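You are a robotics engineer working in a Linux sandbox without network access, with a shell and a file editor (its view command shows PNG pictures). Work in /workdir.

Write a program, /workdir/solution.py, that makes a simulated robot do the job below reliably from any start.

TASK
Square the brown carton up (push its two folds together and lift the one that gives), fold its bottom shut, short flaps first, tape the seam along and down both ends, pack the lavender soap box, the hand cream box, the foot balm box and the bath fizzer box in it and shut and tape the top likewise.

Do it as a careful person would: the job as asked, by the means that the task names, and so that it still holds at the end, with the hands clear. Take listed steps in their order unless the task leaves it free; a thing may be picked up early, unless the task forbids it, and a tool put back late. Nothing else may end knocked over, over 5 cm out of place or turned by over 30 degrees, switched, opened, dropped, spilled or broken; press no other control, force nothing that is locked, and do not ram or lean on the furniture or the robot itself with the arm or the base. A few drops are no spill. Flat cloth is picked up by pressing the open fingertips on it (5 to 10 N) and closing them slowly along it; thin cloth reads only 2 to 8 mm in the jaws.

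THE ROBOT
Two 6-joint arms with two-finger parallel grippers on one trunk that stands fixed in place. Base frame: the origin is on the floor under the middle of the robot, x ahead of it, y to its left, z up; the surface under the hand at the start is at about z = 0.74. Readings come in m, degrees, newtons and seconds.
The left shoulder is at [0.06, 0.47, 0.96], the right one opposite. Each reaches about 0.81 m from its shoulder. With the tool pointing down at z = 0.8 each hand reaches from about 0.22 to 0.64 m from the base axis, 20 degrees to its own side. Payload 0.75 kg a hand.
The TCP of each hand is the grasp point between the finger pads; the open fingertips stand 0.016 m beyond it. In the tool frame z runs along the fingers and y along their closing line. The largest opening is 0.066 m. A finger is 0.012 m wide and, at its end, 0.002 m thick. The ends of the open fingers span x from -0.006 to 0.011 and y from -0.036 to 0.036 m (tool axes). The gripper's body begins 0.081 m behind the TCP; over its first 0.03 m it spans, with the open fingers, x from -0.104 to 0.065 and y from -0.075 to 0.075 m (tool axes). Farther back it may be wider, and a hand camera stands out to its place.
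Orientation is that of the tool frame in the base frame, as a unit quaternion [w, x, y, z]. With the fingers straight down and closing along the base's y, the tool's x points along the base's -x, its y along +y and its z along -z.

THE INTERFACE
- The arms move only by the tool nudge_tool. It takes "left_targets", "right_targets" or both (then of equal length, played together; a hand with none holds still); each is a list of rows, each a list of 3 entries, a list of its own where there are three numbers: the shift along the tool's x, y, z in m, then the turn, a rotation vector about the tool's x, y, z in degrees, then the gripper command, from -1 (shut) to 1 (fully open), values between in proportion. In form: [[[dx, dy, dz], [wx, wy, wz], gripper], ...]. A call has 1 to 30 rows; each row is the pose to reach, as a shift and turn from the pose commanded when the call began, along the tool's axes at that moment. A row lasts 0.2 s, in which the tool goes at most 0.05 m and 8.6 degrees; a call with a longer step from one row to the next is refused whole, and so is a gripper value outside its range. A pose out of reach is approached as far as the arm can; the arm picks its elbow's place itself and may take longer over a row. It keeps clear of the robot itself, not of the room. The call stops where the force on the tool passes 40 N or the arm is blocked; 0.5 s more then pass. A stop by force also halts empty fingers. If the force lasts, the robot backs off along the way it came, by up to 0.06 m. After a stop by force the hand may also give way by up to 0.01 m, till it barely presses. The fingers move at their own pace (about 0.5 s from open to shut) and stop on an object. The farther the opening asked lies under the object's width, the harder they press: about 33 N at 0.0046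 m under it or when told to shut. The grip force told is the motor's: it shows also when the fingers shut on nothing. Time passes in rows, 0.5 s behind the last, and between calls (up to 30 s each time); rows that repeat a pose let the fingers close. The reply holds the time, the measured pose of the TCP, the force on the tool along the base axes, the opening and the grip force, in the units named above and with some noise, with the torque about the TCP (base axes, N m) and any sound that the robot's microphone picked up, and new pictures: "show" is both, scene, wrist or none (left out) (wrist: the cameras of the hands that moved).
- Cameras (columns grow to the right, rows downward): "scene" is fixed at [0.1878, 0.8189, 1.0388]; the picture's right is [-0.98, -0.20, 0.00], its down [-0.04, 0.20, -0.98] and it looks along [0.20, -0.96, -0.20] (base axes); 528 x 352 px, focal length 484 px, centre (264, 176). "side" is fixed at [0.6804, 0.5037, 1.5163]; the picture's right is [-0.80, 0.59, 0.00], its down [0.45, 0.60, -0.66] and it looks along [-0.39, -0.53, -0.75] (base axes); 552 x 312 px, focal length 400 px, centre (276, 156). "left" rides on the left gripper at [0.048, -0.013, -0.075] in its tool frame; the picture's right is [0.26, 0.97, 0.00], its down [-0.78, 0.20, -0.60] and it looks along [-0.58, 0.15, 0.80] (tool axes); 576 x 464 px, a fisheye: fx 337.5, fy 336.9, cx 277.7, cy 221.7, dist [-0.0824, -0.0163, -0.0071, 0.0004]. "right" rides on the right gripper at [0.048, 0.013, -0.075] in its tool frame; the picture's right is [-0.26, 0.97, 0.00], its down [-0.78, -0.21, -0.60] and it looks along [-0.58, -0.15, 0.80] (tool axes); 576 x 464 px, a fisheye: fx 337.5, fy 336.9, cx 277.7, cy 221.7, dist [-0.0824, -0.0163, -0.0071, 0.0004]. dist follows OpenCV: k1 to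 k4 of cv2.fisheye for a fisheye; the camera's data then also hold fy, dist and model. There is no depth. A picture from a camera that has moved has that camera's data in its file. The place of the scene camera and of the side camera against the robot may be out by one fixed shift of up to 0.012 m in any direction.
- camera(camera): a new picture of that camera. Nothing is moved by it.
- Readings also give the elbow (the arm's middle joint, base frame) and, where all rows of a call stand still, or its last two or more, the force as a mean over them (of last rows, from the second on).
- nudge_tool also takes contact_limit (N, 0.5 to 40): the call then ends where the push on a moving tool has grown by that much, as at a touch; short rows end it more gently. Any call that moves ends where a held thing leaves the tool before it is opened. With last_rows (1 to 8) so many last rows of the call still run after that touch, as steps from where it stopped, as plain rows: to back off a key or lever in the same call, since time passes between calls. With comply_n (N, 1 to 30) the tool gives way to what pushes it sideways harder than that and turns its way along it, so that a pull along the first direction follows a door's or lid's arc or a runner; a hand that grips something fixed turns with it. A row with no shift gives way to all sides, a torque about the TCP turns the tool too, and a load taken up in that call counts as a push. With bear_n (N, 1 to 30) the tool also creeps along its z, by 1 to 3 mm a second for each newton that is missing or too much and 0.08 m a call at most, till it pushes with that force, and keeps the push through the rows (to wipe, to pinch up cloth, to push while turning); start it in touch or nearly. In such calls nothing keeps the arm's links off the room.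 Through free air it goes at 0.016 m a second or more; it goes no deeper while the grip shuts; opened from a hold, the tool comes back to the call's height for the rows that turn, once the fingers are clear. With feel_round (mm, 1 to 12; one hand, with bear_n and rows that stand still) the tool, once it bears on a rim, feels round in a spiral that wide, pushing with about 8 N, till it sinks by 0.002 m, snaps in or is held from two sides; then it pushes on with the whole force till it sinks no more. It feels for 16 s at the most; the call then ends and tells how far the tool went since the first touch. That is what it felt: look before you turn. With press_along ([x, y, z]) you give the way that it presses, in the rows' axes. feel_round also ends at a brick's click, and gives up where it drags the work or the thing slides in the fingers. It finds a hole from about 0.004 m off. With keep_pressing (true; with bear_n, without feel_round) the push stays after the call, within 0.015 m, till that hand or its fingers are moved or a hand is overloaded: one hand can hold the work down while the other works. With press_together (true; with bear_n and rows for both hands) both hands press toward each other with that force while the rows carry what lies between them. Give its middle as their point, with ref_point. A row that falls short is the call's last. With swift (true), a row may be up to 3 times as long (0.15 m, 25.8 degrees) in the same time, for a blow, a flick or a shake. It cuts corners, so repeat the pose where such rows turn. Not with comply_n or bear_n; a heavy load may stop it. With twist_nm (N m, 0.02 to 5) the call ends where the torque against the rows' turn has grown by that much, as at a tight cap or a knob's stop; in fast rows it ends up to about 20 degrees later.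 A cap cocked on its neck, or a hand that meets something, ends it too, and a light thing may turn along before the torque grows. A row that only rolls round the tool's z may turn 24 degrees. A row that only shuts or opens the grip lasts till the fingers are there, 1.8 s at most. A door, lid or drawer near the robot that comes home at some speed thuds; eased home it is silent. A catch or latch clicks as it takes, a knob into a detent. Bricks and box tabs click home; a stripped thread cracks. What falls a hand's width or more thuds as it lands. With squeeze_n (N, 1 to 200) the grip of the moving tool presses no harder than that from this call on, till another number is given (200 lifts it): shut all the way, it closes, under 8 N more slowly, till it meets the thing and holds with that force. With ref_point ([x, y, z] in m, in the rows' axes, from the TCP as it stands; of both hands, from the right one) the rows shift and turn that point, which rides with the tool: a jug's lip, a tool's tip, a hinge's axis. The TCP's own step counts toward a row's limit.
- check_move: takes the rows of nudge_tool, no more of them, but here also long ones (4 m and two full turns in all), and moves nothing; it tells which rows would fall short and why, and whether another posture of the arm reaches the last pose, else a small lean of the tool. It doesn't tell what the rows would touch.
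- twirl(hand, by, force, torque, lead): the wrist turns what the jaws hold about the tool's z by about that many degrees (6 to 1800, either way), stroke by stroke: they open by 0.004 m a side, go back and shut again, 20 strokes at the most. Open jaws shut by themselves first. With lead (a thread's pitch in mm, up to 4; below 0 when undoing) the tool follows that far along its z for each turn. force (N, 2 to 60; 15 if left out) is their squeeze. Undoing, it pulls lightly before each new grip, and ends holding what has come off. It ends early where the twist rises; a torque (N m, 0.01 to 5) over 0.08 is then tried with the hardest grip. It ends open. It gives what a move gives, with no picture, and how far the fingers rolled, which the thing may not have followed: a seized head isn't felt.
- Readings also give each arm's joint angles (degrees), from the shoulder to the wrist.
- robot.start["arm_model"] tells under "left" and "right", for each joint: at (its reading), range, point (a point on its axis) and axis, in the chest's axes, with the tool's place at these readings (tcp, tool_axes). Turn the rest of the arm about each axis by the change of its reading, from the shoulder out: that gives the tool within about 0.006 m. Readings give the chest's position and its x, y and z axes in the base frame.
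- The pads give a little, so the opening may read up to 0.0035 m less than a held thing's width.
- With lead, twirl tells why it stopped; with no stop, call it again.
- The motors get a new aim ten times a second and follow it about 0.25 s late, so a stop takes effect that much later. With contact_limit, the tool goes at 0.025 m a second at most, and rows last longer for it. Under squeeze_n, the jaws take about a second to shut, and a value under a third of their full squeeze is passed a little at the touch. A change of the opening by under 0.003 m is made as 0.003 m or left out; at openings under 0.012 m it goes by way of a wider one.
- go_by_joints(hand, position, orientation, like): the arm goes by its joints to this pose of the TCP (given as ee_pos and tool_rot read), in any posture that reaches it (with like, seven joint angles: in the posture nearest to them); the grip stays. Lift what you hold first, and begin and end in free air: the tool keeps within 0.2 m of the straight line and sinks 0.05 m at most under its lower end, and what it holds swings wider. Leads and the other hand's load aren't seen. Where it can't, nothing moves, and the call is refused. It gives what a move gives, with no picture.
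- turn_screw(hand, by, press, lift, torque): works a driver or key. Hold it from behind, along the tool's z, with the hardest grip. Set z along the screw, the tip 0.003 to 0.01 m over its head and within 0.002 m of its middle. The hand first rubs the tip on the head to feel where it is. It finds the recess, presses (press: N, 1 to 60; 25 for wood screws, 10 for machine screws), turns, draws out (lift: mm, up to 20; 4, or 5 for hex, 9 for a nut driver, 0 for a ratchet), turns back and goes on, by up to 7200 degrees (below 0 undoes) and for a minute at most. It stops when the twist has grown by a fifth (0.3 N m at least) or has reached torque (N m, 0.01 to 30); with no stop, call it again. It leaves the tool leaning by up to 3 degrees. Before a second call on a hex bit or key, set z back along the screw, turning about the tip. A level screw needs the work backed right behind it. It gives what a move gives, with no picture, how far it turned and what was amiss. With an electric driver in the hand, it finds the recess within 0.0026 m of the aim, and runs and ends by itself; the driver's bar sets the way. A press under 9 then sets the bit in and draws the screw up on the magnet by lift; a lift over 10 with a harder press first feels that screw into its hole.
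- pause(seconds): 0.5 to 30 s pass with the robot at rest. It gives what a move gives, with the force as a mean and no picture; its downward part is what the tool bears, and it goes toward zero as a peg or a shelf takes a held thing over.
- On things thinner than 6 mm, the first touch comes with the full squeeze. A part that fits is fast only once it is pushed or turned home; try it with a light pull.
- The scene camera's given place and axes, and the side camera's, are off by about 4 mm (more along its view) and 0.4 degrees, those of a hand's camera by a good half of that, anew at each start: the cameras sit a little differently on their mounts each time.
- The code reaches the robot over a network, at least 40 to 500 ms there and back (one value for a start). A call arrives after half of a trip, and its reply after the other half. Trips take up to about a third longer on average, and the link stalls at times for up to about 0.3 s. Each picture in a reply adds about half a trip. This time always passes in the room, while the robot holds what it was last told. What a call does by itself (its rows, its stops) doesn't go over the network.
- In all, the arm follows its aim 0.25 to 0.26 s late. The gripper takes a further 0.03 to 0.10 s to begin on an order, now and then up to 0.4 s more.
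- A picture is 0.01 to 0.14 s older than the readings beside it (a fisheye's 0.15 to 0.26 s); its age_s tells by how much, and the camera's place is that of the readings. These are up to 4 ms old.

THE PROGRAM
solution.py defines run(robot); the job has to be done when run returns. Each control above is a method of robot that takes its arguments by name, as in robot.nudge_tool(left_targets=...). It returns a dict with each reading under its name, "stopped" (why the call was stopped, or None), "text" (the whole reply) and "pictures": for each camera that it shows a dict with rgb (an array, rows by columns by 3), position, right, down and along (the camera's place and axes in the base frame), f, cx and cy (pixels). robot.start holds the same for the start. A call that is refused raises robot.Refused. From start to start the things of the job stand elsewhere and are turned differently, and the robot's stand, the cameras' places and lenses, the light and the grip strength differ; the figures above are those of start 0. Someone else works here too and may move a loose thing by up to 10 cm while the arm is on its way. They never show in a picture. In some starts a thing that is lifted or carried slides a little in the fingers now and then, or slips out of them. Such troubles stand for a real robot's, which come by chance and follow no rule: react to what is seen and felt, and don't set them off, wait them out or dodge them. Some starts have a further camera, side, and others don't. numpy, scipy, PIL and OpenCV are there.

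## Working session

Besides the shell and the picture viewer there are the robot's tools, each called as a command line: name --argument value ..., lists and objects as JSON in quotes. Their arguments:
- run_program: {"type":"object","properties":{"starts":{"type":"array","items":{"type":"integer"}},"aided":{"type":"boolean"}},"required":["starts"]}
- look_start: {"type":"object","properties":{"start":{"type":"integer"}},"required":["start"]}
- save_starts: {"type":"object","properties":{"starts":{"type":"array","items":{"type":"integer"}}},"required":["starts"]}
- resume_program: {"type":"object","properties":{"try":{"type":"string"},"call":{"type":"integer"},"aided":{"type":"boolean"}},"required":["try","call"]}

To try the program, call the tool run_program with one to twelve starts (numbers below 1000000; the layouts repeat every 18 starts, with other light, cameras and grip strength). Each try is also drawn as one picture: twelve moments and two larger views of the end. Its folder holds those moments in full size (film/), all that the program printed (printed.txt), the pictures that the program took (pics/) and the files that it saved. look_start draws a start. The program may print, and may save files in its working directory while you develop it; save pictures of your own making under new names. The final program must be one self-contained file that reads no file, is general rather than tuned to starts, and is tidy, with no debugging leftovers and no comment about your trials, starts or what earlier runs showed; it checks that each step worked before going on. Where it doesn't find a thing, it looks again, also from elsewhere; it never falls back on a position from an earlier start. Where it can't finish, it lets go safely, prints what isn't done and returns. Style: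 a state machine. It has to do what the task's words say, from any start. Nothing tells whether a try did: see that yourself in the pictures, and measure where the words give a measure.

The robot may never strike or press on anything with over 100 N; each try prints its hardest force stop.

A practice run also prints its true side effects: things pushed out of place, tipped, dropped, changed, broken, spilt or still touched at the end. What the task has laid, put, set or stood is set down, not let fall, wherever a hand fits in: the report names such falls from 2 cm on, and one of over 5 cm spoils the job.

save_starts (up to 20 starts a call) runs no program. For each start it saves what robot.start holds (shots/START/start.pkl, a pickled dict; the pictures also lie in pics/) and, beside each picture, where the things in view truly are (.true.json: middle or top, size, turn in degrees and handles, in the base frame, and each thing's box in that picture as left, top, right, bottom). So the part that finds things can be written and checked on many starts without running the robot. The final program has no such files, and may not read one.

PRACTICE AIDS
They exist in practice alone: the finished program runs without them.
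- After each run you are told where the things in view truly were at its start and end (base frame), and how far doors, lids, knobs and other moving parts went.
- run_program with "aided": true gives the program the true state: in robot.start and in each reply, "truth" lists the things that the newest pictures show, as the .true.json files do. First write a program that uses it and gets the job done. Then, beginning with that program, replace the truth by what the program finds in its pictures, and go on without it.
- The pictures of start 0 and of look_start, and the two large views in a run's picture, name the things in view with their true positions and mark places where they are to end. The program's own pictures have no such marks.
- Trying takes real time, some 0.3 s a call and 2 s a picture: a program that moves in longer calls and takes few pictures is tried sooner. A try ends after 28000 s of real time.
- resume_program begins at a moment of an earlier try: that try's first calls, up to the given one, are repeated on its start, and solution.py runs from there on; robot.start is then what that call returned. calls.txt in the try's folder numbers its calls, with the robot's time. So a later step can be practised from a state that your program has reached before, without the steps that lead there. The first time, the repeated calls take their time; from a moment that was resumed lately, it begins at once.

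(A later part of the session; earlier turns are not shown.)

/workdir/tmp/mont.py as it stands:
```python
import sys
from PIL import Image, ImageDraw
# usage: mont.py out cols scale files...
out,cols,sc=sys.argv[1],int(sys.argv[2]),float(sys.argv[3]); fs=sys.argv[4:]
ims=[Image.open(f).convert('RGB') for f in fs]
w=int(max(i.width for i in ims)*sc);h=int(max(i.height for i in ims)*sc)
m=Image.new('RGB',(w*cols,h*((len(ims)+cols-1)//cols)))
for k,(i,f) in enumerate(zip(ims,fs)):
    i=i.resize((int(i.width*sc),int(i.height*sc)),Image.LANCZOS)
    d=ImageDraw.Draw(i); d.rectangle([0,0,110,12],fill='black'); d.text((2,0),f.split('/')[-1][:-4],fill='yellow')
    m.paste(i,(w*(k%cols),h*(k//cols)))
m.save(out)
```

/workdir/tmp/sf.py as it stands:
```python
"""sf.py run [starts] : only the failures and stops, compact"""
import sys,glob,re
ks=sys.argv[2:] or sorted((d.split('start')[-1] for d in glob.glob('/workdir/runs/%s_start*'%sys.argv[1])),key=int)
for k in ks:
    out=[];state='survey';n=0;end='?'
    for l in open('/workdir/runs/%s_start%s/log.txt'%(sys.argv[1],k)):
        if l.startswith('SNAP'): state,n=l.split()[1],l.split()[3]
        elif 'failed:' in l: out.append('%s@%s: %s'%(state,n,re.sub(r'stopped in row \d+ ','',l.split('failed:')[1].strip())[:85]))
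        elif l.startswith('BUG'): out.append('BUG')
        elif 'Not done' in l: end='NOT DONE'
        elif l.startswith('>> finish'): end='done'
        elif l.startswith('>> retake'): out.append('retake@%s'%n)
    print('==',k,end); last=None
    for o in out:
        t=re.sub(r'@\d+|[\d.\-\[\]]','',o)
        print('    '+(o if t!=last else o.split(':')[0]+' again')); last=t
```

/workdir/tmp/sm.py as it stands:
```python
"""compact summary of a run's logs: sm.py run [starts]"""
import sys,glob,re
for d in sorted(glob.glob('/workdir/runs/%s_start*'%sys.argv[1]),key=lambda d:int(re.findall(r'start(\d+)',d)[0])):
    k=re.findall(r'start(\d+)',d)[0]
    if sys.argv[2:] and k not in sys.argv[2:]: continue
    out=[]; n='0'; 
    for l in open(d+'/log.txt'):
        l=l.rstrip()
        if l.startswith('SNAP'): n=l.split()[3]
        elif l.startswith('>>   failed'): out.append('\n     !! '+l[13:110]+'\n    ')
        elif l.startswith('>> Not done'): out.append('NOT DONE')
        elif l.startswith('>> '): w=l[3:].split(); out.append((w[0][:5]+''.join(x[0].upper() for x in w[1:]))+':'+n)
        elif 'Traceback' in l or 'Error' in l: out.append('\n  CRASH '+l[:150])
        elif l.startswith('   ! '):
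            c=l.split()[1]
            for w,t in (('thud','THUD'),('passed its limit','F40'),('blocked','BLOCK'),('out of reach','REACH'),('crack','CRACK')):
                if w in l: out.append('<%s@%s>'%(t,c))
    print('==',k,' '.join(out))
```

```bash
cd /workdir; python3 tmp/sf.py 089; python3 tmp/sm.py 089 | cut -c1-400; tail -2 runs/089_start*/log.txt | cut -c1-200
```

```text
== 14 NOT DONE
== 19 NOT DONE
    tape@617: the tape has broken on the seam
    tape@720 again
    tape_end@851: the tape has broken on the near end
    tape_end@978 again
    tape@1079: the tape has broken on the seam
    tape@1186 again
== 20 done
    tape_end@633: the tape has broken on the near end
== 24 NOT DONE
    tape@302: no tape comes off the roll on the far end
    tape@487 again
    pick_box@927: the hands were stopped: (left hand): the held thing left the tool; the commanded pose
    tape@1158: the roller has caught on something
    tape@1274: no tape comes off the roll on the far end
== 14 surve:0 calib:16 takeS:86 clearT:88 alignF:108 sightF:119 alignF:153 sightF:164 alignF:192 sightF:201 alignF:227 sightF:237 alignF:266 sightF:277 alignF:308 sightF:318 alignF:347 sightF:355 alignF:383 sightF:393 alignF:422 sightF:432 alignF:460 sightF:470 alignF:499 sightF:509 alignF:539 sightF:550 alignF:580 sightF:590 giveU:617 NOT DONE
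== 19 surve:0 calib:16 takeS:95 clearT:97 alignF:115 sightF:117 openF:145 strai:170 standU:194 foldSF:212 foldLF:228 fetchG:261 tape:281 tapeE:316 returG:343 turnO:369 spreaF:409 pickB:448 setB:458 pickB:470 setB:482 pickB:492 setB:506 pickB:515 setB:526 foldSF:544 foldLF:578 fetchG:598 tape:617 
     !! the tape has broken on the seam
     drawB:649 lookA:667 foldLF:684 fetchG:701 tape:720 
     !! the tape has broken on the seam
     drawB:756 lookA:774 foldLF:785 fetchG:802 tape:822 tapeE:851 
     !! the tape has broken on the near end
     drawB:878 lookA:897 foldLF:908 fetchG:927 tape:947 tapeE:978 
     !! the tape has broken on the near end
     drawB:1005 lookA:1024 foldLF:1037 fetchG:1056 tape:1079 
     !! the tape has broken on the seam
     drawB:1115 lookA:1132 foldLF:1145 fetchG:1164 tape:1186 
     !! the tape has broken on the seam
     giveU:1221 NOT DONE
== 20 surve:0 calib:16 takeS:89 clearT:91 alignF:112 sightF:122 openF:148 strai:171 standU:194 foldSF:213 foldLF:230 fetchG:263 tape:282 tapeE:312 returG:339 turnO:366 spreaF:396 pickB:434 setB:447 pickB:457 setB:469 pickB:480 setB:494 pickB:504 setB:515 foldSF:535 foldLF:566 fetchG:586 tape:605 tapeE:633 
     !! the tape has broken on the near end
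     drawB:660 lookA:678 foldLF:689 fetchG:706 tape:725 tapeE:753 returG:776 clearC:801 returT:829 finis:855
== 24 surve:0 calib:16 takeS:93 clearT:95 alignF:125 sightF:137 openF:167 strai:192 standU:215 foldSF:234 foldLF:250 fetchG:282 tape:302 
     !! no tape comes off the roll on the far end
     drawB:411 lookA:429 foldLF:440 fetchG:457 tape:487 
     !! no tape comes off the roll on the far end
     drawB:587 lookA:605 foldLF:616 fetchG:651 tape:678 tapeE:735 returG:818 turnO:843 spreaF:875 pickB:907 setB:918 pickB:927 
     !! the hands were stopped: stopped in row 5 (left hand): the held thing left the tool; the commanded
     drawB:941 lookA:960 pickB:981 setB:996 pickB:1009 setB:1026 pickB:1037 setB:1051 foldSF:1069 foldLF:1104 fetchG:1125 tape:1158 
     !! the roller has caught on something
     drawB:1205 lookA:1223 foldLF:1236 fetchG:1255 tape:1274 
     !! no tape comes off the roll on the far end
     giveU:1332 NOT DONEtail: option used in invalid context -- 2
```

```bash
cd /workdir && cat tmp/tp.sh; for n in 1 2; do echo "--- stroke $n"; bash tmp/tp.sh 089 19 $n; done
```

```text
#!/bin/bash
# tp.sh run start n : the n-th tape stroke's log
awk -v N=$3 '/^>> tape$/{c++; on=(c==N)} /^>> (return gun|draw back)/{on=0} on' /workdir/runs/$1_start$2/log.txt | grep -v "^SNAP\|cpu\|box#\|est centre\|^>>\| t=" | sed 's/  */ /g; s/\. / /g; s/\.\]/]/g; s/\[ /[/g; s/ \]/]/g' | awk '/heard:/{sub(/.*heard: /,""); h=h" "$0; next} {print $0 (h?" <"h">":""); h=""}' | cut -c1-${W:-150}
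--- stroke 1
#287 [-128 6 -52 8 0 0 0] err [0 2 -3] w 21.6 G33 F [-8 -5 -4] TRUE [-126 -1 -47] rot [0.3 -0.1] th 1.5
#289 [-104 6 -52 7 5 0 0] err [5 0 -5] w 22.1 G33 F [-12 -5 -2] TRUE [-115 -0 -47] rot [0.4 2.4] th 2.1 < rip>
#291 [-104 6 -52 7 5 0 0] err [4 1 -4] w 22.1 G33 F [-8 -2 -3] TRUE [-114 -1 -47] rot [0.3 2.5] th 2.1
#293 [-104 6 -52 7 5 0 0] err [0 3 -4] w 22.3 G33 F [-5 1 -2] TRUE [-116 -2 -47] rot [-0.1 3.8] th 1.8
#295 [-104 6 -52 7 5 0 0] err [0 3 1] w 22.3 G33 F [-5 1 -2] TRUE [-114 -2 -53] rot [-0.1 3.4] th 1.7
#297 [-97 6 -14 8 5 0 0] err [3 -2 8] w 22.6 G33 F [-6 -1 -7] TRUE [-117 3 -21] rot [-0 5.4] th 2.4 < rip>
#299 [-97 6 -14 8 5 0 0] err [3 -1 3] w 22.8 G33 F [-8 0 -8] TRUE [-115 3 -16] rot [-0.1 5] th 2.3 < rip>
#301 [-94 -4 28 -3 0 0 0] err [-1 1 -2] w 21.6 G33 F [9 6 -8] TRUE [-90 -7 30] rot [-0.5 -0.2] th 0.8 < rip>
#303 [-87 -4 16 -3 2 -6 0] err [-7 2 1] w 21.6 G32 F [-9 -5 6] TRUE [-77 -6 14] rot [-0.9 -0.1] th -0.7
#305 [-63 -5 14 -3 1 -8 0] err [0 -3 0] w 21.6 G33 F [-5 -2 6] TRUE [-61 -3 13] rot [-1.1 0] th -0.6 < rip>
#307 [-36 -5 14 -3 1 -8 0] err [0 -2 0] w 21.6 G33 F [-6 -5 5] TRUE [-33 -4 13] rot [-0.9 -0.1] th 0.0 < rip>
#309 [-10 -5 14 -3 1 -8 0] err [-2 -1 0] w 21.6 G33 F [-7 -4 4] TRUE [-5 -6 14] rot [-0.4 -0.4] th 0.6 < rip>
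#313 [26 -8 14 -3 1 -8 0] err [0 -3 0] w 21.6 G33 F [-5 -3 4] TRUE [30 -4 14] rot [-0.2 -0.4] th 0.6 < rip>
#315 [60 -8 14 -3 1 -8 0] err [0 -2 0] w 21.6 G33 F [-4 -4 6] TRUE [66 -6 14] rot [-0.1 -1.1] th 1.0 < rip>
#319 [94 -10 36 82 0 0 0] err [1 3 -4] w 21.6 G33 F [-1 4 -2] TRUE [93 -10 37] rot [-0.2 -0.5] th 11.2 < rip>
#321 [94 -10 36 82 0 0 0] err [1 0 -1] w 21.6 G33 F [-3 3 -3] TRUE [93 -6 32] rot [-0.6 -1] th 8.2
#323 [94 -10 16 82 0 -5 0] err [0 -4 -1] w 21.6 G33 F [-2 4 2] TRUE [95 -3 13] rot [-0 -0.4] th 3.3
#325 [118 -12 12 82 0 -3 0] err [-1 -5 8] w 21.6 G33 F [-2 4 -3] TRUE [120 -4 -0] rot [0 -0.7] th 2.7
#327 [122 -12 -8 82 0 0 0] err [-2 1 -1] w 21.6 G33 F [-2 3 -3] TRUE [125 -10 -12] rot [-0.1 -1.2] th 0.8
#329 [113 -12 -10 82 -5 0 0] err [-1 -1 0] w 21.6 G33 F [6 0 -3] TRUE [116 -7 -15] rot [-0.8 -1.2] th -1.2 < rip>
#331 [113 -12 -27 82 -5 0 0] err [-1 -2 1] w 21.6 G33 F [4 1 0] TRUE [116 -5 -34] rot [-0.9 -1.6] th -1.2 < rip>
#333 [113 -12 -45 82 -5 0 0] err [-1 0 -1] w 21.6 G33 F [6 1 -1] TRUE [116 -6 -48] rot [-1.1 -1.1] th -1.3 < rip>
#335 [115 -14 -44 54 -3 0 0] err [4 0 2] w 21.6 G33 F [3 -6 -6] TRUE [117 -8 -52] rot [-1.4 -2] th 0.3
#337 [117 -14 -44 45 -3 0 0] err [6 0 -2] w 21.6 G33 F [4 -6 -7] TRUE [117 -10 -47] rot [-1 -1.6] th 1.8
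#339 [119 -14 -44 35 -3 0 0] err [6 -1 -1] w 21.8 G33 F [4 -6 -5] TRUE [120 -8 -46] rot [-1.3 -1.7] th 2.8 < snap>
--- stroke 2
#623 [-128 6 -52 8 0 0 0] err [1 4 -4] w 21.6 G33 F [-6 -6 -5] TRUE [-126 2 -48] rot [0.5 -0.2] th 1.4
#625 [-104 6 -52 7 5 0 0] err [4 3 -2] w 22.1 G33 F [-10 -5 -5] TRUE [-115 3 -52] rot [0.2 2] th 1.6 < rip, snap, rip>
#627 [-97 6 -14 8 5 0 0] err [6 -2 2] w 22.3 G33 F [-7 -2 -8] TRUE [-113 3 -17] rot [1.5 3.2] th 4.2 < snap, rip, rip>
#629 [-94 -4 28 -3 0 0 0] err [-1 2 -5] w 21.6 G33 F [6 3 -5] TRUE [-92 -5 31] rot [-0.1 0.2] th 2.6 < rip>
#631 [-94 -4 28 -3 0 0 0] err [0 2 -1] w 21.6 G33 F [6 4 -6] TRUE [-92 -4 27] rot [0.1 -0.1] th 2.4
#633 [-87 -4 16 -3 2 -6 0] err [-5 3 0] w 21.6 G33 F [-6 -3 10] TRUE [-76 -2 15] rot [-1.2 -1.2] th -0.2
#635 [-63 -5 15 -3 1 -8 0] err [2 -2 0] w 21.6 G33 F [-6 -3 5] TRUE [-61 3 15] rot [-1.2 -0.8] th -0.8 < rip>
#637 [-36 -5 15 -3 1 -8 0] err [0 -1 0] w 21.6 G33 F [-6 -4 2] TRUE [-30 1 14] rot [-1.2 -1.3] th -0.4 < rip>
#639 [-10 -5 15 -3 1 -8 0] err [-1 0 0] w 21.6 G33 F [-5 -4 3] TRUE [-5 0 14] rot [-1.1 -0.6] th -0.2 < rip>
#643 [26 -8 15 -3 1 -8 0] err [-3 0 0] w 21.6 G33 F [-4 -3 3] TRUE [34 -4 15] rot [-0.8 -1.1] th 0.1 < rip, rip>
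#645 [60 -8 15 -3 1 -8 0] err [-3 -1 0] w 21.6 G33 F [0 -1 2] TRUE [68 -2 15] rot [-0.8 -0.9] th 0.1 < rip, rip>
 TROUBLE the tape has broken on the seam ['step', 'tape', 'expect_whole', 'expect']
```

```bash
cd /workdir && for n in 3 4 5 6 7; do echo "--- s19 stroke $n"; bash tmp/tp.sh 089 19 $n | grep -B1 -A0 "snap\|TROUBLE" | grep -v "^--"| cut -c1-130; done; for n in 2 3; do echo "--- s20 stroke $n"; bash tmp/tp.sh 089 20 $n | sed -n '1,4p;/ 82 -5/,$p' | cut -c1-130; done; ls runs/089_start*/t_*
```

```text
--- s19 stroke 3
#728 [-104 6 -52 7 5 0 0] err [3 4 -3] w 22.1 G34 F [-10 -5 -4] TRUE [-114 6 -49] rot [0 1.6] th 1.4 < rip>
#730 [-104 6 -52 7 5 0 0] err [2 3 -2] w 22.1 G33 F [-10 -5 -6] TRUE [-115 6 -51] rot [0.4 2.1] th 1.6 < snap, rip>
#732 [-97 6 -14 8 5 0 0] err [6 -3 2] w 22.3 G33 F [-9 -6 -6] TRUE [-114 9 -16] rot [1 2.9] th 3.6 < snap, rip, rip>
#752 [60 -8 15 -3 1 -8 0] err [-2 0 0] w 21.6 G33 F [-4 -3 3] TRUE [64 -3 14] rot [-0.9 -0.6] th 0.3 < rip>
 TROUBLE the tape has broken on the seam ['step', 'tape', 'expect_whole', 'expect']
--- s19 stroke 4
#866 [113 -12 -27 72 -5 0 0] err [-4 3 2] w 21.8 G33 F [9 -3 -8] TRUE [116 -8 -37] rot [-0.8 -2.1] th 0.7
#868 [113 -12 -45 68 -5 0 0] err [-3 3 1] w 22.1 G34 F [8 -4 -8] TRUE [118 -11 -55] rot [-0 -2.8] th 1.5 < rip, snap, rip>
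#872 [117 -14 -44 45 -3 0 5] err [-3 3 2] w 22.3 G33 F [5 -6 -7] TRUE [116 -9 -47] rot [-0.8 -3.7] th 1.9
#874 [119 -14 -44 35 -3 0 5] err [-4 2 -1] w 22.3 G33 F [6 -5 -5] TRUE [120 -9 -46] rot [-0.9 -3.8] th 2.4 < snap>
 TROUBLE the tape has broken on the near end ['step', 'tape_end', 'expect']
--- s19 stroke 5
#993 [113 -12 -27 72 -5 0 0] err [-3 1 1] w 21.8 G33 F [9 -2 -8] TRUE [118 -11 -36] rot [0.6 -2.4] th 2.2 < rip>
#995 [113 -12 -45 68 -5 0 0] err [-1 3 0] w 21.8 G33 F [8 -3 -9] TRUE [117 -12 -52] rot [0.2 -2.3] th 1.8 < rip, snap, rip>
#999 [117 -14 -44 45 -3 0 0] err [5 1 -1] w 21.8 G33 F [4 -5 -7] TRUE [117 -14 -49] rot [0.8 -2.2] th 2.8
#1001 [119 -14 -44 35 -3 0 0] err [3 3 -1] w 21.8 G33 F [4 -5 -6] TRUE [122 -13 -48] rot [-0.3 -2.5] th 2.5 < snap>
 TROUBLE the tape has broken on the near end ['step', 'tape_end', 'expect']
--- s19 stroke 6
#1089 [-104 6 -52 7 5 0 0] err [2 1 2] w 22.1 G33 F [-11 -5 -4] TRUE [-115 10 -56] rot [-0 2.4] th 0.9 < rip>
#1091 [-97 6 -14 8 5 0 0] err [8 -5 6] w 22.1 G33 F [-9 -3 -8] TRUE [-114 11 -20] rot [1.5 2.5] th 3.6 < snap, rip>
#1111 [60 -8 15 -3 1 -8 0] err [1 -1 0] w 21.6 G33 F [-4 -3 9] TRUE [66 3 15] rot [-1.9 -1.8] th -0.8 < rip>
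 TROUBLE the tape has broken on the seam ['step', 'tape', 'expect_whole', 'expect']
--- s19 stroke 7
#1198 [-104 6 -52 7 5 0 0] err [4 0 -1] w 22.1 G33 F [-11 -4 -6] TRUE [-116 7 -52] rot [0.6 2] th 1.6 < rip>
#1200 [-97 6 -14 8 5 0 0] err [9 -1 0] w 22.1 G34 F [-10 -5 -5] TRUE [-115 8 -14] rot [0.5 2.4] th 2.9 < snap, rip, rip>
#1220 [60 -8 14 -3 1 -8 0] err [-1 0 0] w 21.6 G33 F [-3 -3 8] TRUE [65 -1 14] rot [-1.7 -0.9] th -0.6 < rip>
 TROUBLE the tape has broken on the seam ['step', 'tape', 'expect_whole', 'expect']
--- s20 stroke 2
#612 [-128 6 -52 8 0 0 0] err [2 1 -1] w 21.6 G33 F [-5 -6 -5] TRUE [-130 7 -47] rot [-0.5 -0.6] th 0.1
#614 [-104 6 -52 7 5 0 0] err [5 3 -2] w 21.8 G33 F [-9 -5 -5] TRUE [-115 3 -48] rot [-0.3 1.2] th 0.9 < rip>
#616 [-97 6 -14 8 5 0 0] err [6 0 2] w 22.3 G34 F [-8 -5 -7] TRUE [-115 4 -13] rot [1 2.7] th 3.9 < rip, rip>
#618 [-94 -4 28 -3 0 0 0] err [2 1 -1] w 21.6 G33 F [4 5 -6] TRUE [-98 -4 31] rot [-0.1 -0] th 2.0 < rip>
--- s20 stroke 3
#732 [-128 6 -52 8 0 0 0] err [2 4 -3] w 21.6 G32 F [-5 -6 -5] TRUE [-128 3 -45] rot [-0.2 -0.9] th 0.7
#734 [-104 6 -52 7 5 0 0] err [6 3 -2] w 21.8 G33 F [-9 -5 -4] TRUE [-115 4 -47] rot [-0.2 1.1] th 1.0 < rip>
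#736 [-97 6 -14 8 5 0 0] err [7 1 2] w 22.3 G33 F [-9 -6 -5] TRUE [-115 3 -12] rot [0.7 2.8] th 4.1 < rip, rip>
#738 [-94 -4 28 -3 0 0 0] err [1 0 -3] w 21.6 G33 F [4 5 -5] TRUE [-98 -6 32] rot [0.6 0.3] th 2.8 < rip>
runs/089_start19/t_360_far.png
runs/089_start19/t_365_near.png
runs/089_start20/t_356_far.png
runs/089_start20/t_362_near.png
runs/089_start20/t_793_far.png
runs/089_start20/t_797_near.png
runs/089_start24/t_835_far.png
runs/089_start24/t_839_near.png
```

```bash
cd /workdir && for n in 2 3; do echo "--- s20 stroke $n"; bash tmp/tp.sh 089 20 $n | tail -11 | cut -c1-130; done; python3 tmp/mont.py tmp/m.png 2 0.9 runs/089_start*/t_*
```

```text
--- s20 stroke 2
#638 [94 -10 16 82 0 -5 0] err [5 -2 3] w 21.6 G33 F [1 -1 1] TRUE [91 -5 13] rot [-1 -2] th 0.2
#640 [118 -12 12 80 0 -3 0] err [5 -3 8] w 21.6 G34 F [-4 4 -2] TRUE [115 -6 2] rot [-1.4 -1.5] th 0.2
#642 [122 -12 -8 76 0 0 0] err [2 5 0] w 21.6 G33 F [4 -5 -8] TRUE [123 -13 -10] rot [-1.4 -2] th 2.6
#644 [122 -12 -8 76 0 0 0] err [3 2 1] w 21.6 G33 F [3 -5 -9] TRUE [120 -11 -9] rot [-0.9 -1.2] th 2.6
#646 [113 -12 -10 75 -5 0 0] err [0 -3 2] w 21.6 G33 F [9 -3 -8] TRUE [116 -7 -17] rot [-0.9 -2.7] th 1.9 < rip>
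#648 [113 -12 -27 71 -5 0 0] err [1 -3 4] w 21.6 G33 F [8 -4 -8] TRUE [117 -6 -36] rot [-1.2 -2.6] th 1.6 < rip>
#650 [113 -12 -45 67 -5 0 0] err [2 -2 3] w 21.6 G33 F [8 -4 -8] TRUE [116 -8 -53] rot [-0.9 -2.8] th 2.0 < rip, snap, rip>
#652 [115 -14 -44 54 -3 0 0] err [5 -1 3] w 21.6 G33 F [6 -4 -7] TRUE [116 -11 -50] rot [-0.9 -2.7] th 2.7
#654 [117 -14 -44 45 -3 0 0] err [6 0 1] w 21.6 G33 F [5 -7 -7] TRUE [117 -13 -49] rot [-0.8 -3.1] th 2.8
#656 [119 -14 -44 35 -3 0 0] err [5 -1 1] w 21.6 G33 F [6 -6 -7] TRUE [121 -13 -46] rot [-0.5 -2.9] th 3.4 < snap>
 TROUBLE the tape has broken on the near end ['step', 'tape_end', 'expect']
--- s20 stroke 3
#750 [26 -8 12 -3 1 -8 0] err [2 -2 0] w 21.6 G33 F [-3 -4 5] TRUE [23 -5 15] rot [-0 -0.1] th 1.2 < rip>
#752 [60 -8 11 -3 1 -8 0] err [2 0 0] w 21.6 G33 F [-3 -6 6] TRUE [56 -8 15] rot [0.1 0.3] th 2.0 < rip>
#756 [94 -10 36 82 0 0 0] err [4 3 -1] w 21.6 G33 F [-4 4 -3] TRUE [90 -11 43] rot [-0.4 -0.1] th 1.0 < rip>
#758 [94 -10 16 82 0 -5 0] err [4 -2 7] w 21.6 G33 F [0 0 0] TRUE [92 -8 12] rot [0 -0.6] th 1.6
#760 [118 -12 12 79 0 -3 0] err [4 -1 8] w 21.6 G33 F [-3 5 -1] TRUE [115 -10 1] rot [0 -0.7] th 2.3
#762 [122 -12 -8 75 0 0 0] err [1 4 0] w 21.6 G33 F [5 -4 -10] TRUE [122 -15 -10] rot [-0.1 -0.5] th 4.2
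#764 [122 -12 -8 75 0 0 0] err [2 0 2] w 21.6 G33 F [2 -4 -9] TRUE [122 -11 -12] rot [-0.2 -0.8] th 3.5
#766 [113 -12 -10 74 -5 0 0] err [-1 -1 2] w 21.6 G33 F [9 -4 -8] TRUE [117 -8 -16] rot [-0.6 -0.9] th 2.6 < rip>
#768 [113 -12 -27 70 -5 0 0] err [-1 -1 2] w 21.6 G33 F [9 -4 -8] TRUE [117 -9 -35] rot [-0.3 -1.5] th 3.2 < rip>
#770 [113 -12 -45 66 -5 0 0] err [-1 0 2] w 21.6 G33 F [8 -5 -9] TRUE [117 -8 -51] rot [-0.7 -0.9] th 2.8 < rip>
#772 [115 -14 -44 54 -3 0 0] err [1 0 4] w 21.6 G33 F [5 -3 -8] TRUE [117 -12 -51] rot [-0.4 -0.9] th 3.7 < snap, rip>
```

View /workdir/tmp/m.png

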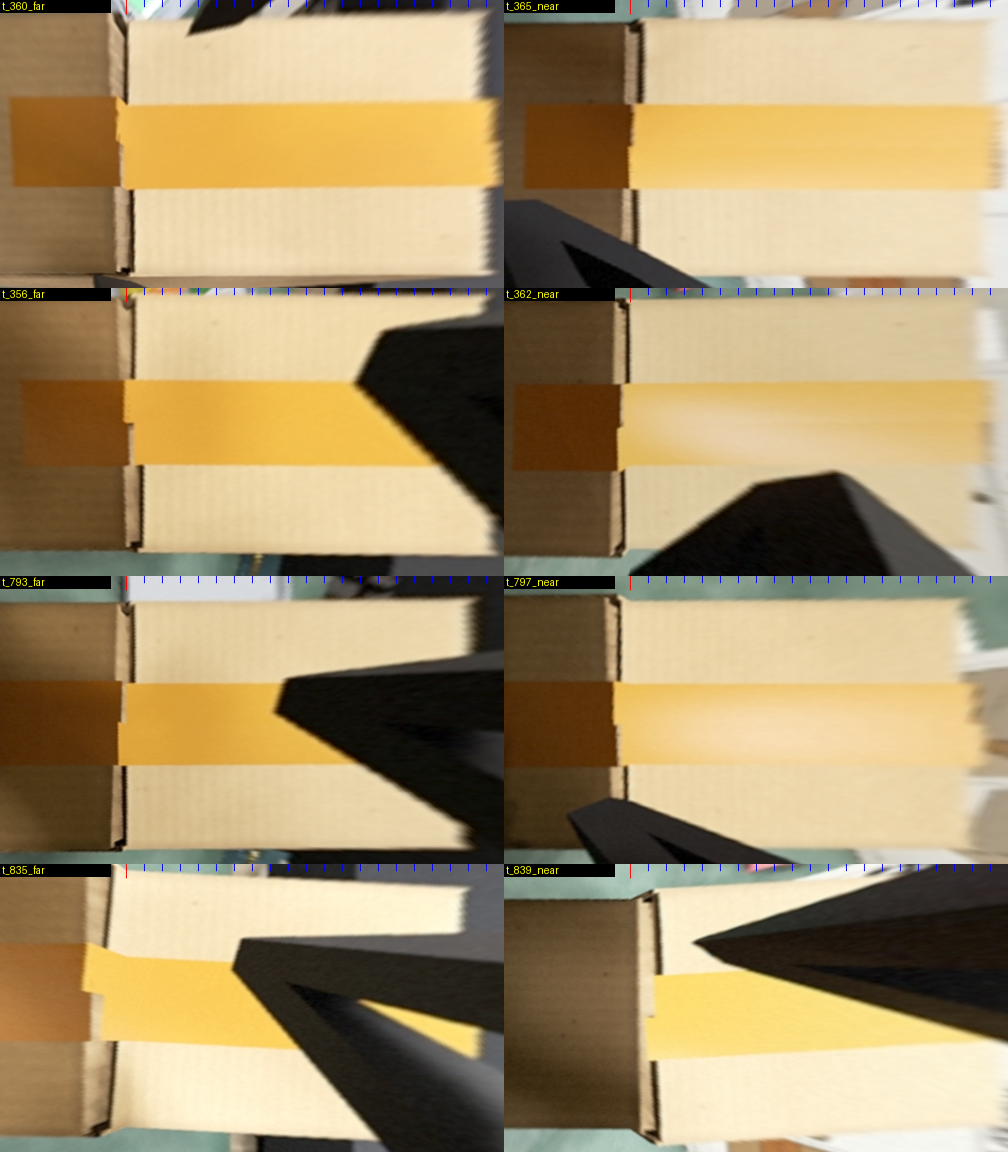

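```bash
cd /workdir && grep -n "fit#\|box#\|est centre\|^>> " runs/089_start24/log.txt | sed -n 18,50p | cut -c1-170 | sed 's/  */ /g'; bash tmp/tp.sh 089 24 1 | awk 'NR<=16 || NR%3==0' | cut -c1-130
```

```text
58: fit#230 [ 0.379 -0.103 0.911] yaw -69.2 skew 1.3 [-0. -0. 0. -2.] share 0.75 n 507 moved [-1. -3.]
60: box#233 [ 0.378 -0.106 0.861] yaw -70.2 up [-0.001 0.003 -1. ] rms 1.3 bbf=0 bw=92 fbf=0 ftf=1 lbf=0 ltf=0 lw=87 rbf=0 rtf=0 rw=87
61: est centre [ 0.379 -0.103 0.861] yaw -69.2 skew 1.3 [-0. -0. 0. -2.]
63:>> fold short flaps
65: box#249 [ 0.379 -0.107 0.861] yaw -73.9 up [ 0.002 -0.002 -1. ] rms 1.4 bbf=0 btf=1 bw=92 fbf=0 lbf=103 ltf=0 lw=87 rbf=104 rtf=0 rw=87
66: est centre [ 0.379 -0.103 0.861] yaw 110.8 skew 0.0 [ 0. 90. -0. 90.]
68:>> fold long flaps
69: fit#258 [ 0.38 -0.103 0.911] yaw 106.8 skew 3.4 [ 0. 86. 2. 84.] share 0.82 n 377 moved [ 1. -0.]
70: fit#271 [ 0.349 -0.082 0.911] yaw 176.8 skew 2.8 [ 3. 92. -1. 84.] share 0.56 n 370 moved [ 4. -2.]
72: box#281 [ 0.347 -0.09 0.861] yaw -4.0 up [-0.003 0.002 -1. ] rms 1.4 bbf=90 btf=-1 bw=92 fbf=90 ftf=2 lbf=94 ltf=0 lw=87 rbf=97 rw=87
73: est centre [ 0.349 -0.082 0.861] yaw 176.8 skew 2.8 [90. 92. 90. 84.]
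75:>> fetch gun
76: fit#289 [ 0.348 -0.085 0.911] yaw 176.5 skew 3.0 [90. 78. 90. 85.] share 0.73 n 555 moved [-1. -2.]
79:>> tape
132:>> failed: no tape comes off the roll on the far end
134: box#410 [ 0.346 -0.091 0.861] yaw -4.3 up [-0.001 -0.002 -1. ] rms 1.3 bbf=90 btf=-2 bw=92 fbf=90 lbf=94 ltf=0 lw=87 rbf=97 rw=87
135: est centre [ 0.348 -0.085 0.861] yaw 176.5 skew 3.0 [90. 78. 90. 85.]
137:>> draw back
141: box#428 [ 0.344 -0.09 0.861] yaw -5.4 up [-0.001 -0.002 -1. ] rms 1.2 bbf=53 btf=0 bw=92 fbf=53 lbf=92 ltf=0 lw=87 rbf=97 rw=87
142: est centre [ 0.348 -0.085 0.861] yaw 176.5 skew 3.0 [90. 78. 90. 85.]
144:>> look again
145: fit#436 [ 0.346 -0.085 0.911] yaw 174.9 skew 2.3 [80. 61. 86. 82.] share 0.71 n 458 moved [-2. -0.]
146: fit#436 [ 0.345 -0.087 0.911] yaw 173.6 skew 0.4 [-73. 9. -72. 10.] share 0.42 n 328 moved [-3. -2.]
147: fit#436 [ 0.345 -0.085 0.911] yaw 174.9 skew 1.9 [14. 7. 1. 10.] share 0.58 n 348 moved [-3. -0.]
148: fit#436 [ 0.346 -0.087 0.911] yaw 175.0 skew 2.3 [-73. 62. -38. 71.] share 0.48 n 354 moved [-2. -2.]
149: fit#436 [ 0.346 -0.085 0.911] yaw 174.8 skew 2.5 [ 3. 75. 0. 70.] share 0.52 n 454 moved [-2. -0.]
150: fit#436 [ 0.346 -0.085 0.911] yaw 174.8 skew 2.6 [53. 83. 58. 90.] share 0.77 n 465 moved [-2. -1.]
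151: fit#436 [ 0.346 -0.085 0.911] yaw 174.8 skew 2.4 [90. 62. 86. 90.] share 0.63 n 462 moved [-2. -0.]
153: box#439 [ 0.344 -0.091 0.861] yaw -5.3 up [-0.001 0.003 -1. ] rms 1.2 bbf=53 bw=92 fbf=53 ftf=1 lbf=92 ltf=0 lw=87 rbf=97 rtf=0 rw=87
154: est centre [ 0.346 -0.085 0.861] yaw 174.8 skew 2.6 [53. 83. 58. 90.]
161:>> fold long flaps
162: fit#446 [ 0.346 -0.085 0.911] yaw 174.1 skew 3.3 [55. 84. 55. 90.] share 0.70 n 300 moved [-0. 0.]
164: box#456 [ 0.344 -0.096 0.861] yaw -5.7 up [-0.001 0.001 -1. ] rms 1.3 bbf=90 btf=-2 bw=92 fbf=90 ftf=4 lbf=92 ltf=0 lw=87 rbf=97 rw=87
#309 [-128 6 -52 8 0 0 0] err [1 3 -2] w 21.7 G21 F [-8 -4 -4] TRUE [-123 3 -58] rot [-0 -1.3] th 0.8
#311 [-104 6 -52 7 5 0 0] err [-5 5 0] w 22.5 G21 F [-11 -4 -2] TRUE [-115 -0 -60] rot [0.3 4.8] th 1.7
#313 [-104 6 -52 7 5 0 0] err [-5 2 0] w 22.5 G21 F [-6 -2 -6] TRUE [-114 1 -61] rot [0.5 4.8] th 1.7
#315 [-100 6 -40 7 5 0 0] err [-5 -1 4] w 22.5 G21 F [-5 -1 -7] TRUE [-115 5 -52] rot [0.4 5.8] th 1.7
#317 [-96 6 -52 5 5 0 0] err [-1 0 -2] w 22.7 G22 F [2 4 -5] TRUE [-114 1 -59] rot [1.2 5.8] th 2.3
#319 [-92 6 -40 5 5 0 0] err [-2 0 1] w 23.0 G21 F [-5 -2 -7] TRUE [-114 2 -50] rot [0.7 7.1] th 2.3
#321 [-88 6 -52 4 5 0 0] err [1 -1 -4] w 23.0 G21 F [-3 0 -2] TRUE [-115 4 -57] rot [0.7 7.4] th 1.7
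#323 [-88 6 -52 4 5 0 0] err [-1 0 -2] w 23.2 G21 F [-5 1 -1] TRUE [-115 1 -59] rot [1.1 8] th 2.3
#325 [-84 6 -40 4 5 0 0] err [1 1 5] w 23.5 G22 F [-10 -4 -7] TRUE [-115 1 -56] rot [0.7 8.4] th 2.4
#327 [-84 6 -40 4 5 0 0] err [0 -1 3] w 23.5 G21 F [-6 -1 -8] TRUE [-115 3 -53] rot [0.8 8.5] th 2.4
#329 [-128 -3 -52 8 0 0 0] err [3 -6 -5] w 21.7 G21 F [6 3 -5] TRUE [-131 -9 -58] rot [3.1 -0.2] th 4.0
#331 [-104 -3 -52 7 5 0 0] err [-1 0 -1] w 22.0 G21 F [-9 -4 -4] TRUE [-115 -14 -63] rot [2.8 3.4] th 4.1
#333 [-100 -3 -40 7 5 0 0] err [-2 0 2] w 22.5 G21 F [-6 -2 -7] TRUE [-117 -17 -54] rot [3.7 5.4] th 5.4
#335 [-96 -3 -52 5 5 0 0] err [-2 0 -2] w 22.7 G20 F [2 5 -6] TRUE [-116 -15 -62] rot [2.7 6.1] th 4.2
#337 [-92 -3 -40 5 5 0 0] err [-1 0 1] w 23.0 G21 F [-5 -1 -8] TRUE [-114 -18 -54] rot [3.6 6.5] th 5.4
#339 [-88 -3 -52 4 5 0 0] err [1 0 -6] w 23.0 G21 F [-3 1 0] TRUE [-116 -16 -59] rot [3.3 7.4] th 4.8
#343 [-84 -3 -40 4 5 0 0] err [2 -1 6] w 23.2 G21 F [-12 -5 -6] TRUE [-116 -15 -60] rot [2.6 8.1] th 4.4
#349 [-104 15 -52 7 5 0 0] err [-3 1 -1] w 22.0 G21 F [-11 -4 -3] TRUE [-117 -4 -66] rot [4.5 4] th 6.0
#355 [-92 15 -40 5 5 0 0] err [-3 2 -1] w 23.0 G20 F [-6 -2 -7] TRUE [-117 -4 -55] rot [4.5 7.5] th 6.7
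#361 [-84 15 -40 4 5 0 0] err [2 -2 5] w 23.0 G21 F [-11 -4 -7] TRUE [-117 -2 -62] rot [4.4 7.9] th 6.2
#367 [-104 -12 -52 7 5 0 0] err [-5 3 -2] w 22.0 G21 F [-9 -3 -5] TRUE [-116 -30 -68] rot [3.6 4.3] th 5.5
#373 [-96 -12 -52 5 5 0 0] err [-4 2 -3] w 22.5 G21 F [1 2 -4] TRUE [-117 -32 -68] rot [4.3 6.4] th 6.1
#379 [-88 -12 -52 4 5 0 0] err [1 -1 -6] w 22.7 G20 F [-4 0 -1] TRUE [-115 -27 -65] rot [4 6.6] th 5.5
#385 [-84 -12 -40 4 5 0 0] err [2 -1 4] w 23.0 G21 F [-9 -4 -8] TRUE [-118 -27 -64] rot [3.8 8.1] th 5.6
#391 [-100 24 -40 7 5 0 0] err [-6 3 -1] w 22.2 G21 F [-9 -3 -5] TRUE [-115 -0 -59] rot [5.1 5.4] th 7.4
#397 [-92 24 -40 5 5 0 0] err [-3 -1 4] w 22.5 G20 F [-5 -1 -8] TRUE [-114 4 -65] rot [5.2 6.5] th 6.7
#403 [-88 24 -52 4 5 0 0] err [-1 1 -1] w 22.7 G21 F [-4 1 -2] TRUE [-115 4 -72] rot [4.7 7.2] th 6.1
 TROUBLE no tape comes off the roll on the far end ['step', 'tape', 'lay']
```

```bash
cd /workdir && bash tmp/tp.sh 089 24 3 | cut -c1-130
```

```text
#684 [-128 6 -52 8 0 0 0] err [1 1 -1] w 21.7 G21 F [-8 -4 -4] TRUE [-125 5 -56] rot [-0.2 -0.5] th 0.9
#686 [-104 6 -52 7 5 0 0] err [-2 4 -1] w 22.7 G21 F [-11 -5 -3] TRUE [-115 4 -57] rot [-1 4] th 0.8
#688 [-104 6 -52 7 5 0 0] err [-2 4 -1] w 22.7 G21 F [-10 -4 -5] TRUE [-115 4 -57] rot [-1 4] th 0.8
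#690 [-104 6 -52 7 5 0 0] err [-2 0 0] w 22.7 G21 F [-10 -4 -4] TRUE [-115 7 -58] rot [-0.5 4.2] th 0.8
#692 [-100 6 -40 7 5 0 0] err [1 -4 1] w 22.7 G21 F [-7 -3 -7] TRUE [-115 7 -47] rot [0.7 4.3] th 2.0
#694 [-100 6 -40 7 5 0 0] err [0 -5 1] w 23.0 G21 F [-3 1 -8] TRUE [-115 8 -47] rot [0.6 4.8] th 2.0
#696 [-100 6 -40 7 5 0 0] err [-5 3 -2] w 23.5 G22 F [-3 0 -6] TRUE [-115 4 -45] rot [-0.8 5.7] th 1.4
#698 [-96 6 -52 5 5 0 0] err [-4 6 -3] w 23.8 G21 F [2 3 -4] TRUE [-115 3 -55] rot [-1.3 6.5] th 0.8
#700 [-96 6 -52 5 5 0 0] err [-4 1 0] w 23.8 G21 F [1 3 -5] TRUE [-115 4 -59] rot [-0.3 6.9] th 1.4
#702 [-92 6 -40 5 5 0 0] err [-2 -2 4] w 24.0 G21 F [-5 -1 -8] TRUE [-115 7 -52] rot [-0.1 7.3] th 1.4
#704 [-92 6 -40 5 5 0 0] err [-2 -2 2] w 24.0 G21 F [-6 -1 -8] TRUE [-115 6 -49] rot [-0.2 7.4] th 1.4
#706 [-88 6 -52 4 5 0 0] err [0 -1 -4] w 24.0 G21 F [-5 1 -1] TRUE [-114 6 -54] rot [0.1 7.6] th 1.4 < rip>
#708 [-88 6 -52 4 5 0 0] err [-1 1 -2] w 24.0 G21 F [-6 1 -1] TRUE [-114 4 -57] rot [-0 7.7] th 1.4
#710 [-81 6 -14 5 5 0 0] err [-3 2 4] w 24.5 G21 F [-6 0 -7] TRUE [-115 7 -23] rot [-1.4 10.5] th 0.9
#712 [-73 6 -8 5 5 0 0] err [1 1 1] w 24.8 G21 F [-11 -3 -4] TRUE [-115 8 -15] rot [-1.5 11.5] th 0.9
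#714 [-88 -3 -52 4 5 0 0] err [-10 4 -2] w 24.8 G21 F [0 4 -3] TRUE [-118 -2 -57] rot [-2.2 11.4] th -1.0
#716 [-81 -3 -14 5 5 0 0] err [-7 0 4] w 24.8 G21 F [-5 0 -8] TRUE [-115 0 -23] rot [-1.5 11.4] th 0.2
#718 [-73 -3 -8 5 5 0 0] err [0 1 1] w 24.8 G21 F [-12 -5 -2] TRUE [-116 -1 -15] rot [-1.3 12.2] th 0.9 < rip>
#720 [-94 -13 28 -3 0 0 0] err [1 -1 -1] w 21.7 G21 F [8 4 -8] TRUE [-88 -8 20] rot [-1.1 -0.8] th 0.1
#722 [-87 -13 16 -3 2 -6 0] err [-4 0 -8] w 21.7 G21 F [-8 -3 8] TRUE [-75 -10 14] rot [-0.9 -1.1] th 0.1 < rip>
#724 [-63 -14 18 -3 1 -8 0] err [1 -4 -4] w 21.7 G21 F [-6 -2 8] TRUE [-55 -6 14] rot [-1.4 -1.4] th -0.5 < rip>
#726 [-36 -14 18 -3 1 -8 0] err [0 -2 -4] w 21.7 G21 F [-6 -2 6] TRUE [-26 -7 15] rot [-1.6 -1.9] th -0.5 < rip>
#728 [-10 -14 18 -3 1 -8 0] err [0 -1 -5] w 21.7 G21 F [-6 -3 8] TRUE [-2 -9 14] rot [-1.1 -1.4] th 0.1 < rip>
#732 [26 -17 18 -3 1 -8 0] err [0 -2 -4] w 21.7 G21 F [-5 -3 8] TRUE [35 -5 14] rot [-1.7 -1.6] th -0.5 < rip>
#734 [60 -17 18 -3 1 -8 0] err [1 -1 -4] w 21.7 G21 F [-5 -3 8] TRUE [69 -4 14] rot [-1.9 -1.7] th -0.5 < rip>
#738 [94 -19 36 82 0 0 0] err [1 0 -1] w 22.0 G21 F [-3 3 -3] TRUE [84 -8 15] rot [-1.4 -4.4] th 9.9 < rip>
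#740 [94 -19 16 82 0 -5 0] err [2 -1 -2] w 21.7 G21 F [-1 4 1] TRUE [80 -7 13] rot [-0.3 0.6] th 3.3 < rip>
#742 [118 -21 12 82 0 -3 0] err [4 -4 -3] w 21.7 G21 F [-2 3 0] TRUE [101 -9 13] rot [0.4 0.6] th 3.2
#744 [122 -12 -8 82 0 0 0] err [-3 6 -14] w 21.7 G20 F [1 3 0] TRUE [113 -10 4] rot [0.1 0.6] th 1.4 < rip>
#746 [122 -12 -8 82 0 0 0] err [-5 6 -10] w 22.0 G22 F [4 2 2] TRUE [112 -11 5] rot [0.6 2] th 2.0
#748 [122 -12 -8 82 0 0 0] err [-5 5 -6] w 22.0 G21 F [4 2 4] TRUE [112 -11 3] rot [0.5 2.4] th 2.0
#750 [122 -12 -8 82 0 0 0] err [-5 3 -2] w 22.2 G21 F [5 1 3] TRUE [112 -8 5] rot [0.4 4.2] th 1.4
#752 [122 -12 -8 82 0 0 0] err [-6 3 0] w 22.7 G21 F [9 0 2] TRUE [112 -8 4] rot [0.4 4.6] th 1.4
#754 [113 -12 -10 82 -5 0 0] err [30 -20 3] w 23.5 G22 F [1 -3 -1] TRUE [79 12 15] rot [-0.6 8.5] th -8.5 < rip>
#756 [113 -12 -27 82 -5 0 10] err [30 -22 9] w 23.0 G21 F [1 -1 0] TRUE [75 14 14] rot [-0.3 6.3] th -6.9
#758 [113 -12 -45 82 -5 0 9] err [32 -21 -5] w 23.5 G21 F [0 0 3] TRUE [75 13 13] rot [-0.9 7.9] th -6.0
#760 [124 -12 -45 82 0 0 10] err [17 -10 2] w 23.5 G21 F [-2 2 1] TRUE [99 5 15] rot [-2.4 8.8] th -4.8
#762 [122 -12 -8 82 0 0 10] err [14 -11 13] w 22.0 G21 F [2 0 -7] TRUE [99 6 14] rot [-1.2 2.2] th -5.5
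#764 [122 -12 -8 82 0 0 10] err [3 -3 8] w 21.7 G21 F [0 -1 -7] TRUE [111 2 7] rot [-2.6 -1.1] th -5.5
#766 [122 -12 -8 82 0 0 10] err [1 0 4] w 21.7 G21 F [0 0 -8] TRUE [113 -1 6] rot [-2.2 -2.5] th -4.9
#768 [122 -12 -8 82 0 0 10] err [0 1 1] w 21.7 G21 F [1 -1 -8] TRUE [114 -2 7] rot [-2.4 -2.9] th -4.9
#770 [108 -12 -10 82 -5 0 10] err [14 -9 -6] w 21.7 G21 F [3 -4 -7] TRUE [88 11 14] rot [-2.3 -2.6] th -7.3
#772 [108 -12 -27 82 -5 0 0] err [17 -8 -18] w 22.7 G21 F [0 -1 2] TRUE [88 11 13] rot [-3.4 6.8] th -8.5 < rip>
#774 [108 -12 -45 82 -5 0 8] err [18 -10 -13] w 22.7 G21 F [1 0 1] TRUE [85 13 13] rot [-3.4 6.5] th -7.2
#776 [110 -14 -44 54 -3 0 8] err [14 1 -19] w 23.2 G21 F [3 -4 0] TRUE [69 8 13] rot [-5.7 8] th -6.2 < rip, rip>
#778 [110 -14 -44 54 -3 0 8] err [5 8 -12] w 23.8 G21 F [-2 3 2] TRUE [73 4 14] rot [-7.1 10.1] th -6.1 < rip>
#780 [110 -14 -44 54 -3 0 8] err [3 7 -10] w 24.0 G21 F [-2 2 1] TRUE [73 3 14] rot [-6.8 10.6] th -6.1
#782 [110 -14 -44 54 -3 0 8] err [3 7 -10] w 24.0 G21 F [-2 1 1] TRUE [73 5 14] rot [-7.1 10.7] th -6.7
#784 [110 -14 -44 54 -3 0 8] err [3 7 -9] w 24.0 G21 F [-1 2 2] TRUE [72 5 15] rot [-7.1 11.4] th -6.7
#786 [112 -14 -44 45 -3 0 8] err [8 6 -13] w 24.5 G21 F [1 -5 1] TRUE [63 7 14] rot [-7.3 11.7] th -6.1 < rip>
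#788 [112 -14 -44 45 -3 0 8] err [7 7 -13] w 24.5 G21 F [1 -1 0] TRUE [63 9 14] rot [-8 12] th -6.7
#790 [112 -14 -44 45 -3 0 8] err [6 7 -12] w 24.5 G21 F [0 1 0] TRUE [64 7 13] rot [-7.3 11.7] th -6.1
#792 [112 -14 -44 45 -3 0 8] err [6 6 -13] w 24.5 G21 F [0 3 0] TRUE [64 8 14] rot [-7.6 12] th -6.7
#794 [112 -14 -44 45 -3 0 8] err [6 7 -12] w 24.5 G21 F [-2 3 0] TRUE [63 9 15] rot [-8.1 12.4] th -7.3
#796 [114 -14 -44 35 -3 0 8] err [8 8 -17] w 25.0 G21 F [2 -4 3] TRUE [56 12 13] rot [-8.7 13.1] th -6.0
#798 [114 -14 -44 35 -3 0 8] err [8 7 -16] w 25.0 G21 F [1 1 1] TRUE [56 12 13] rot [-8.5 13.1] th -6.0
#800 [114 -14 -44 35 -3 0 8] err [7 7 -15] w 25.0 G21 F [1 3 2] TRUE [56 13 13] rot [-9.1 13.4] th -6.6
#802 [114 -14 -44 35 -3 0 8] err [7 8 -14] w 25.3 G21 F [0 2 2] TRUE [53 12 13] rot [-9.2 14] th -6.6
#804 [114 -14 -44 35 -3 0 8] err [8 8 -12] w 25.5 G21 F [1 3 2] TRUE [52 13 14] rot [-9.3 14.6] th -7.2
#806 [116 -14 -44 25 -3 0 8] err [11 7 -15] w 26.5 G21 F [1 -5 4] TRUE [42 21 13] rot [-10.4 16.7] th -7.2
#808 [116 -14 -44 25 -3 0 8] err [10 7 -15] w 26.5 G21 F [3 -2 4] TRUE [42 21 13] rot [-10.5 16.7] th -7.2
#810 [116 -14 -44 25 -3 0 8] err [11 7 -15] w 26.5 G21 F [2 -1 3] TRUE [42 20 13] rot [-10 16.7] th -6.6
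#812 [116 -14 -44 25 -3 0 8] err [12 6 -14] w 26.5 G21 F [1 2 2] TRUE [40 21 14] rot [-10.1 17.2] th -7.2
#814 [116 -14 -44 25 -3 0 8] err [12 6 -13] w 26.7 G21 F [1 1 3] TRUE [40 22 13] rot [-10.5 17.2] th -7.8
```

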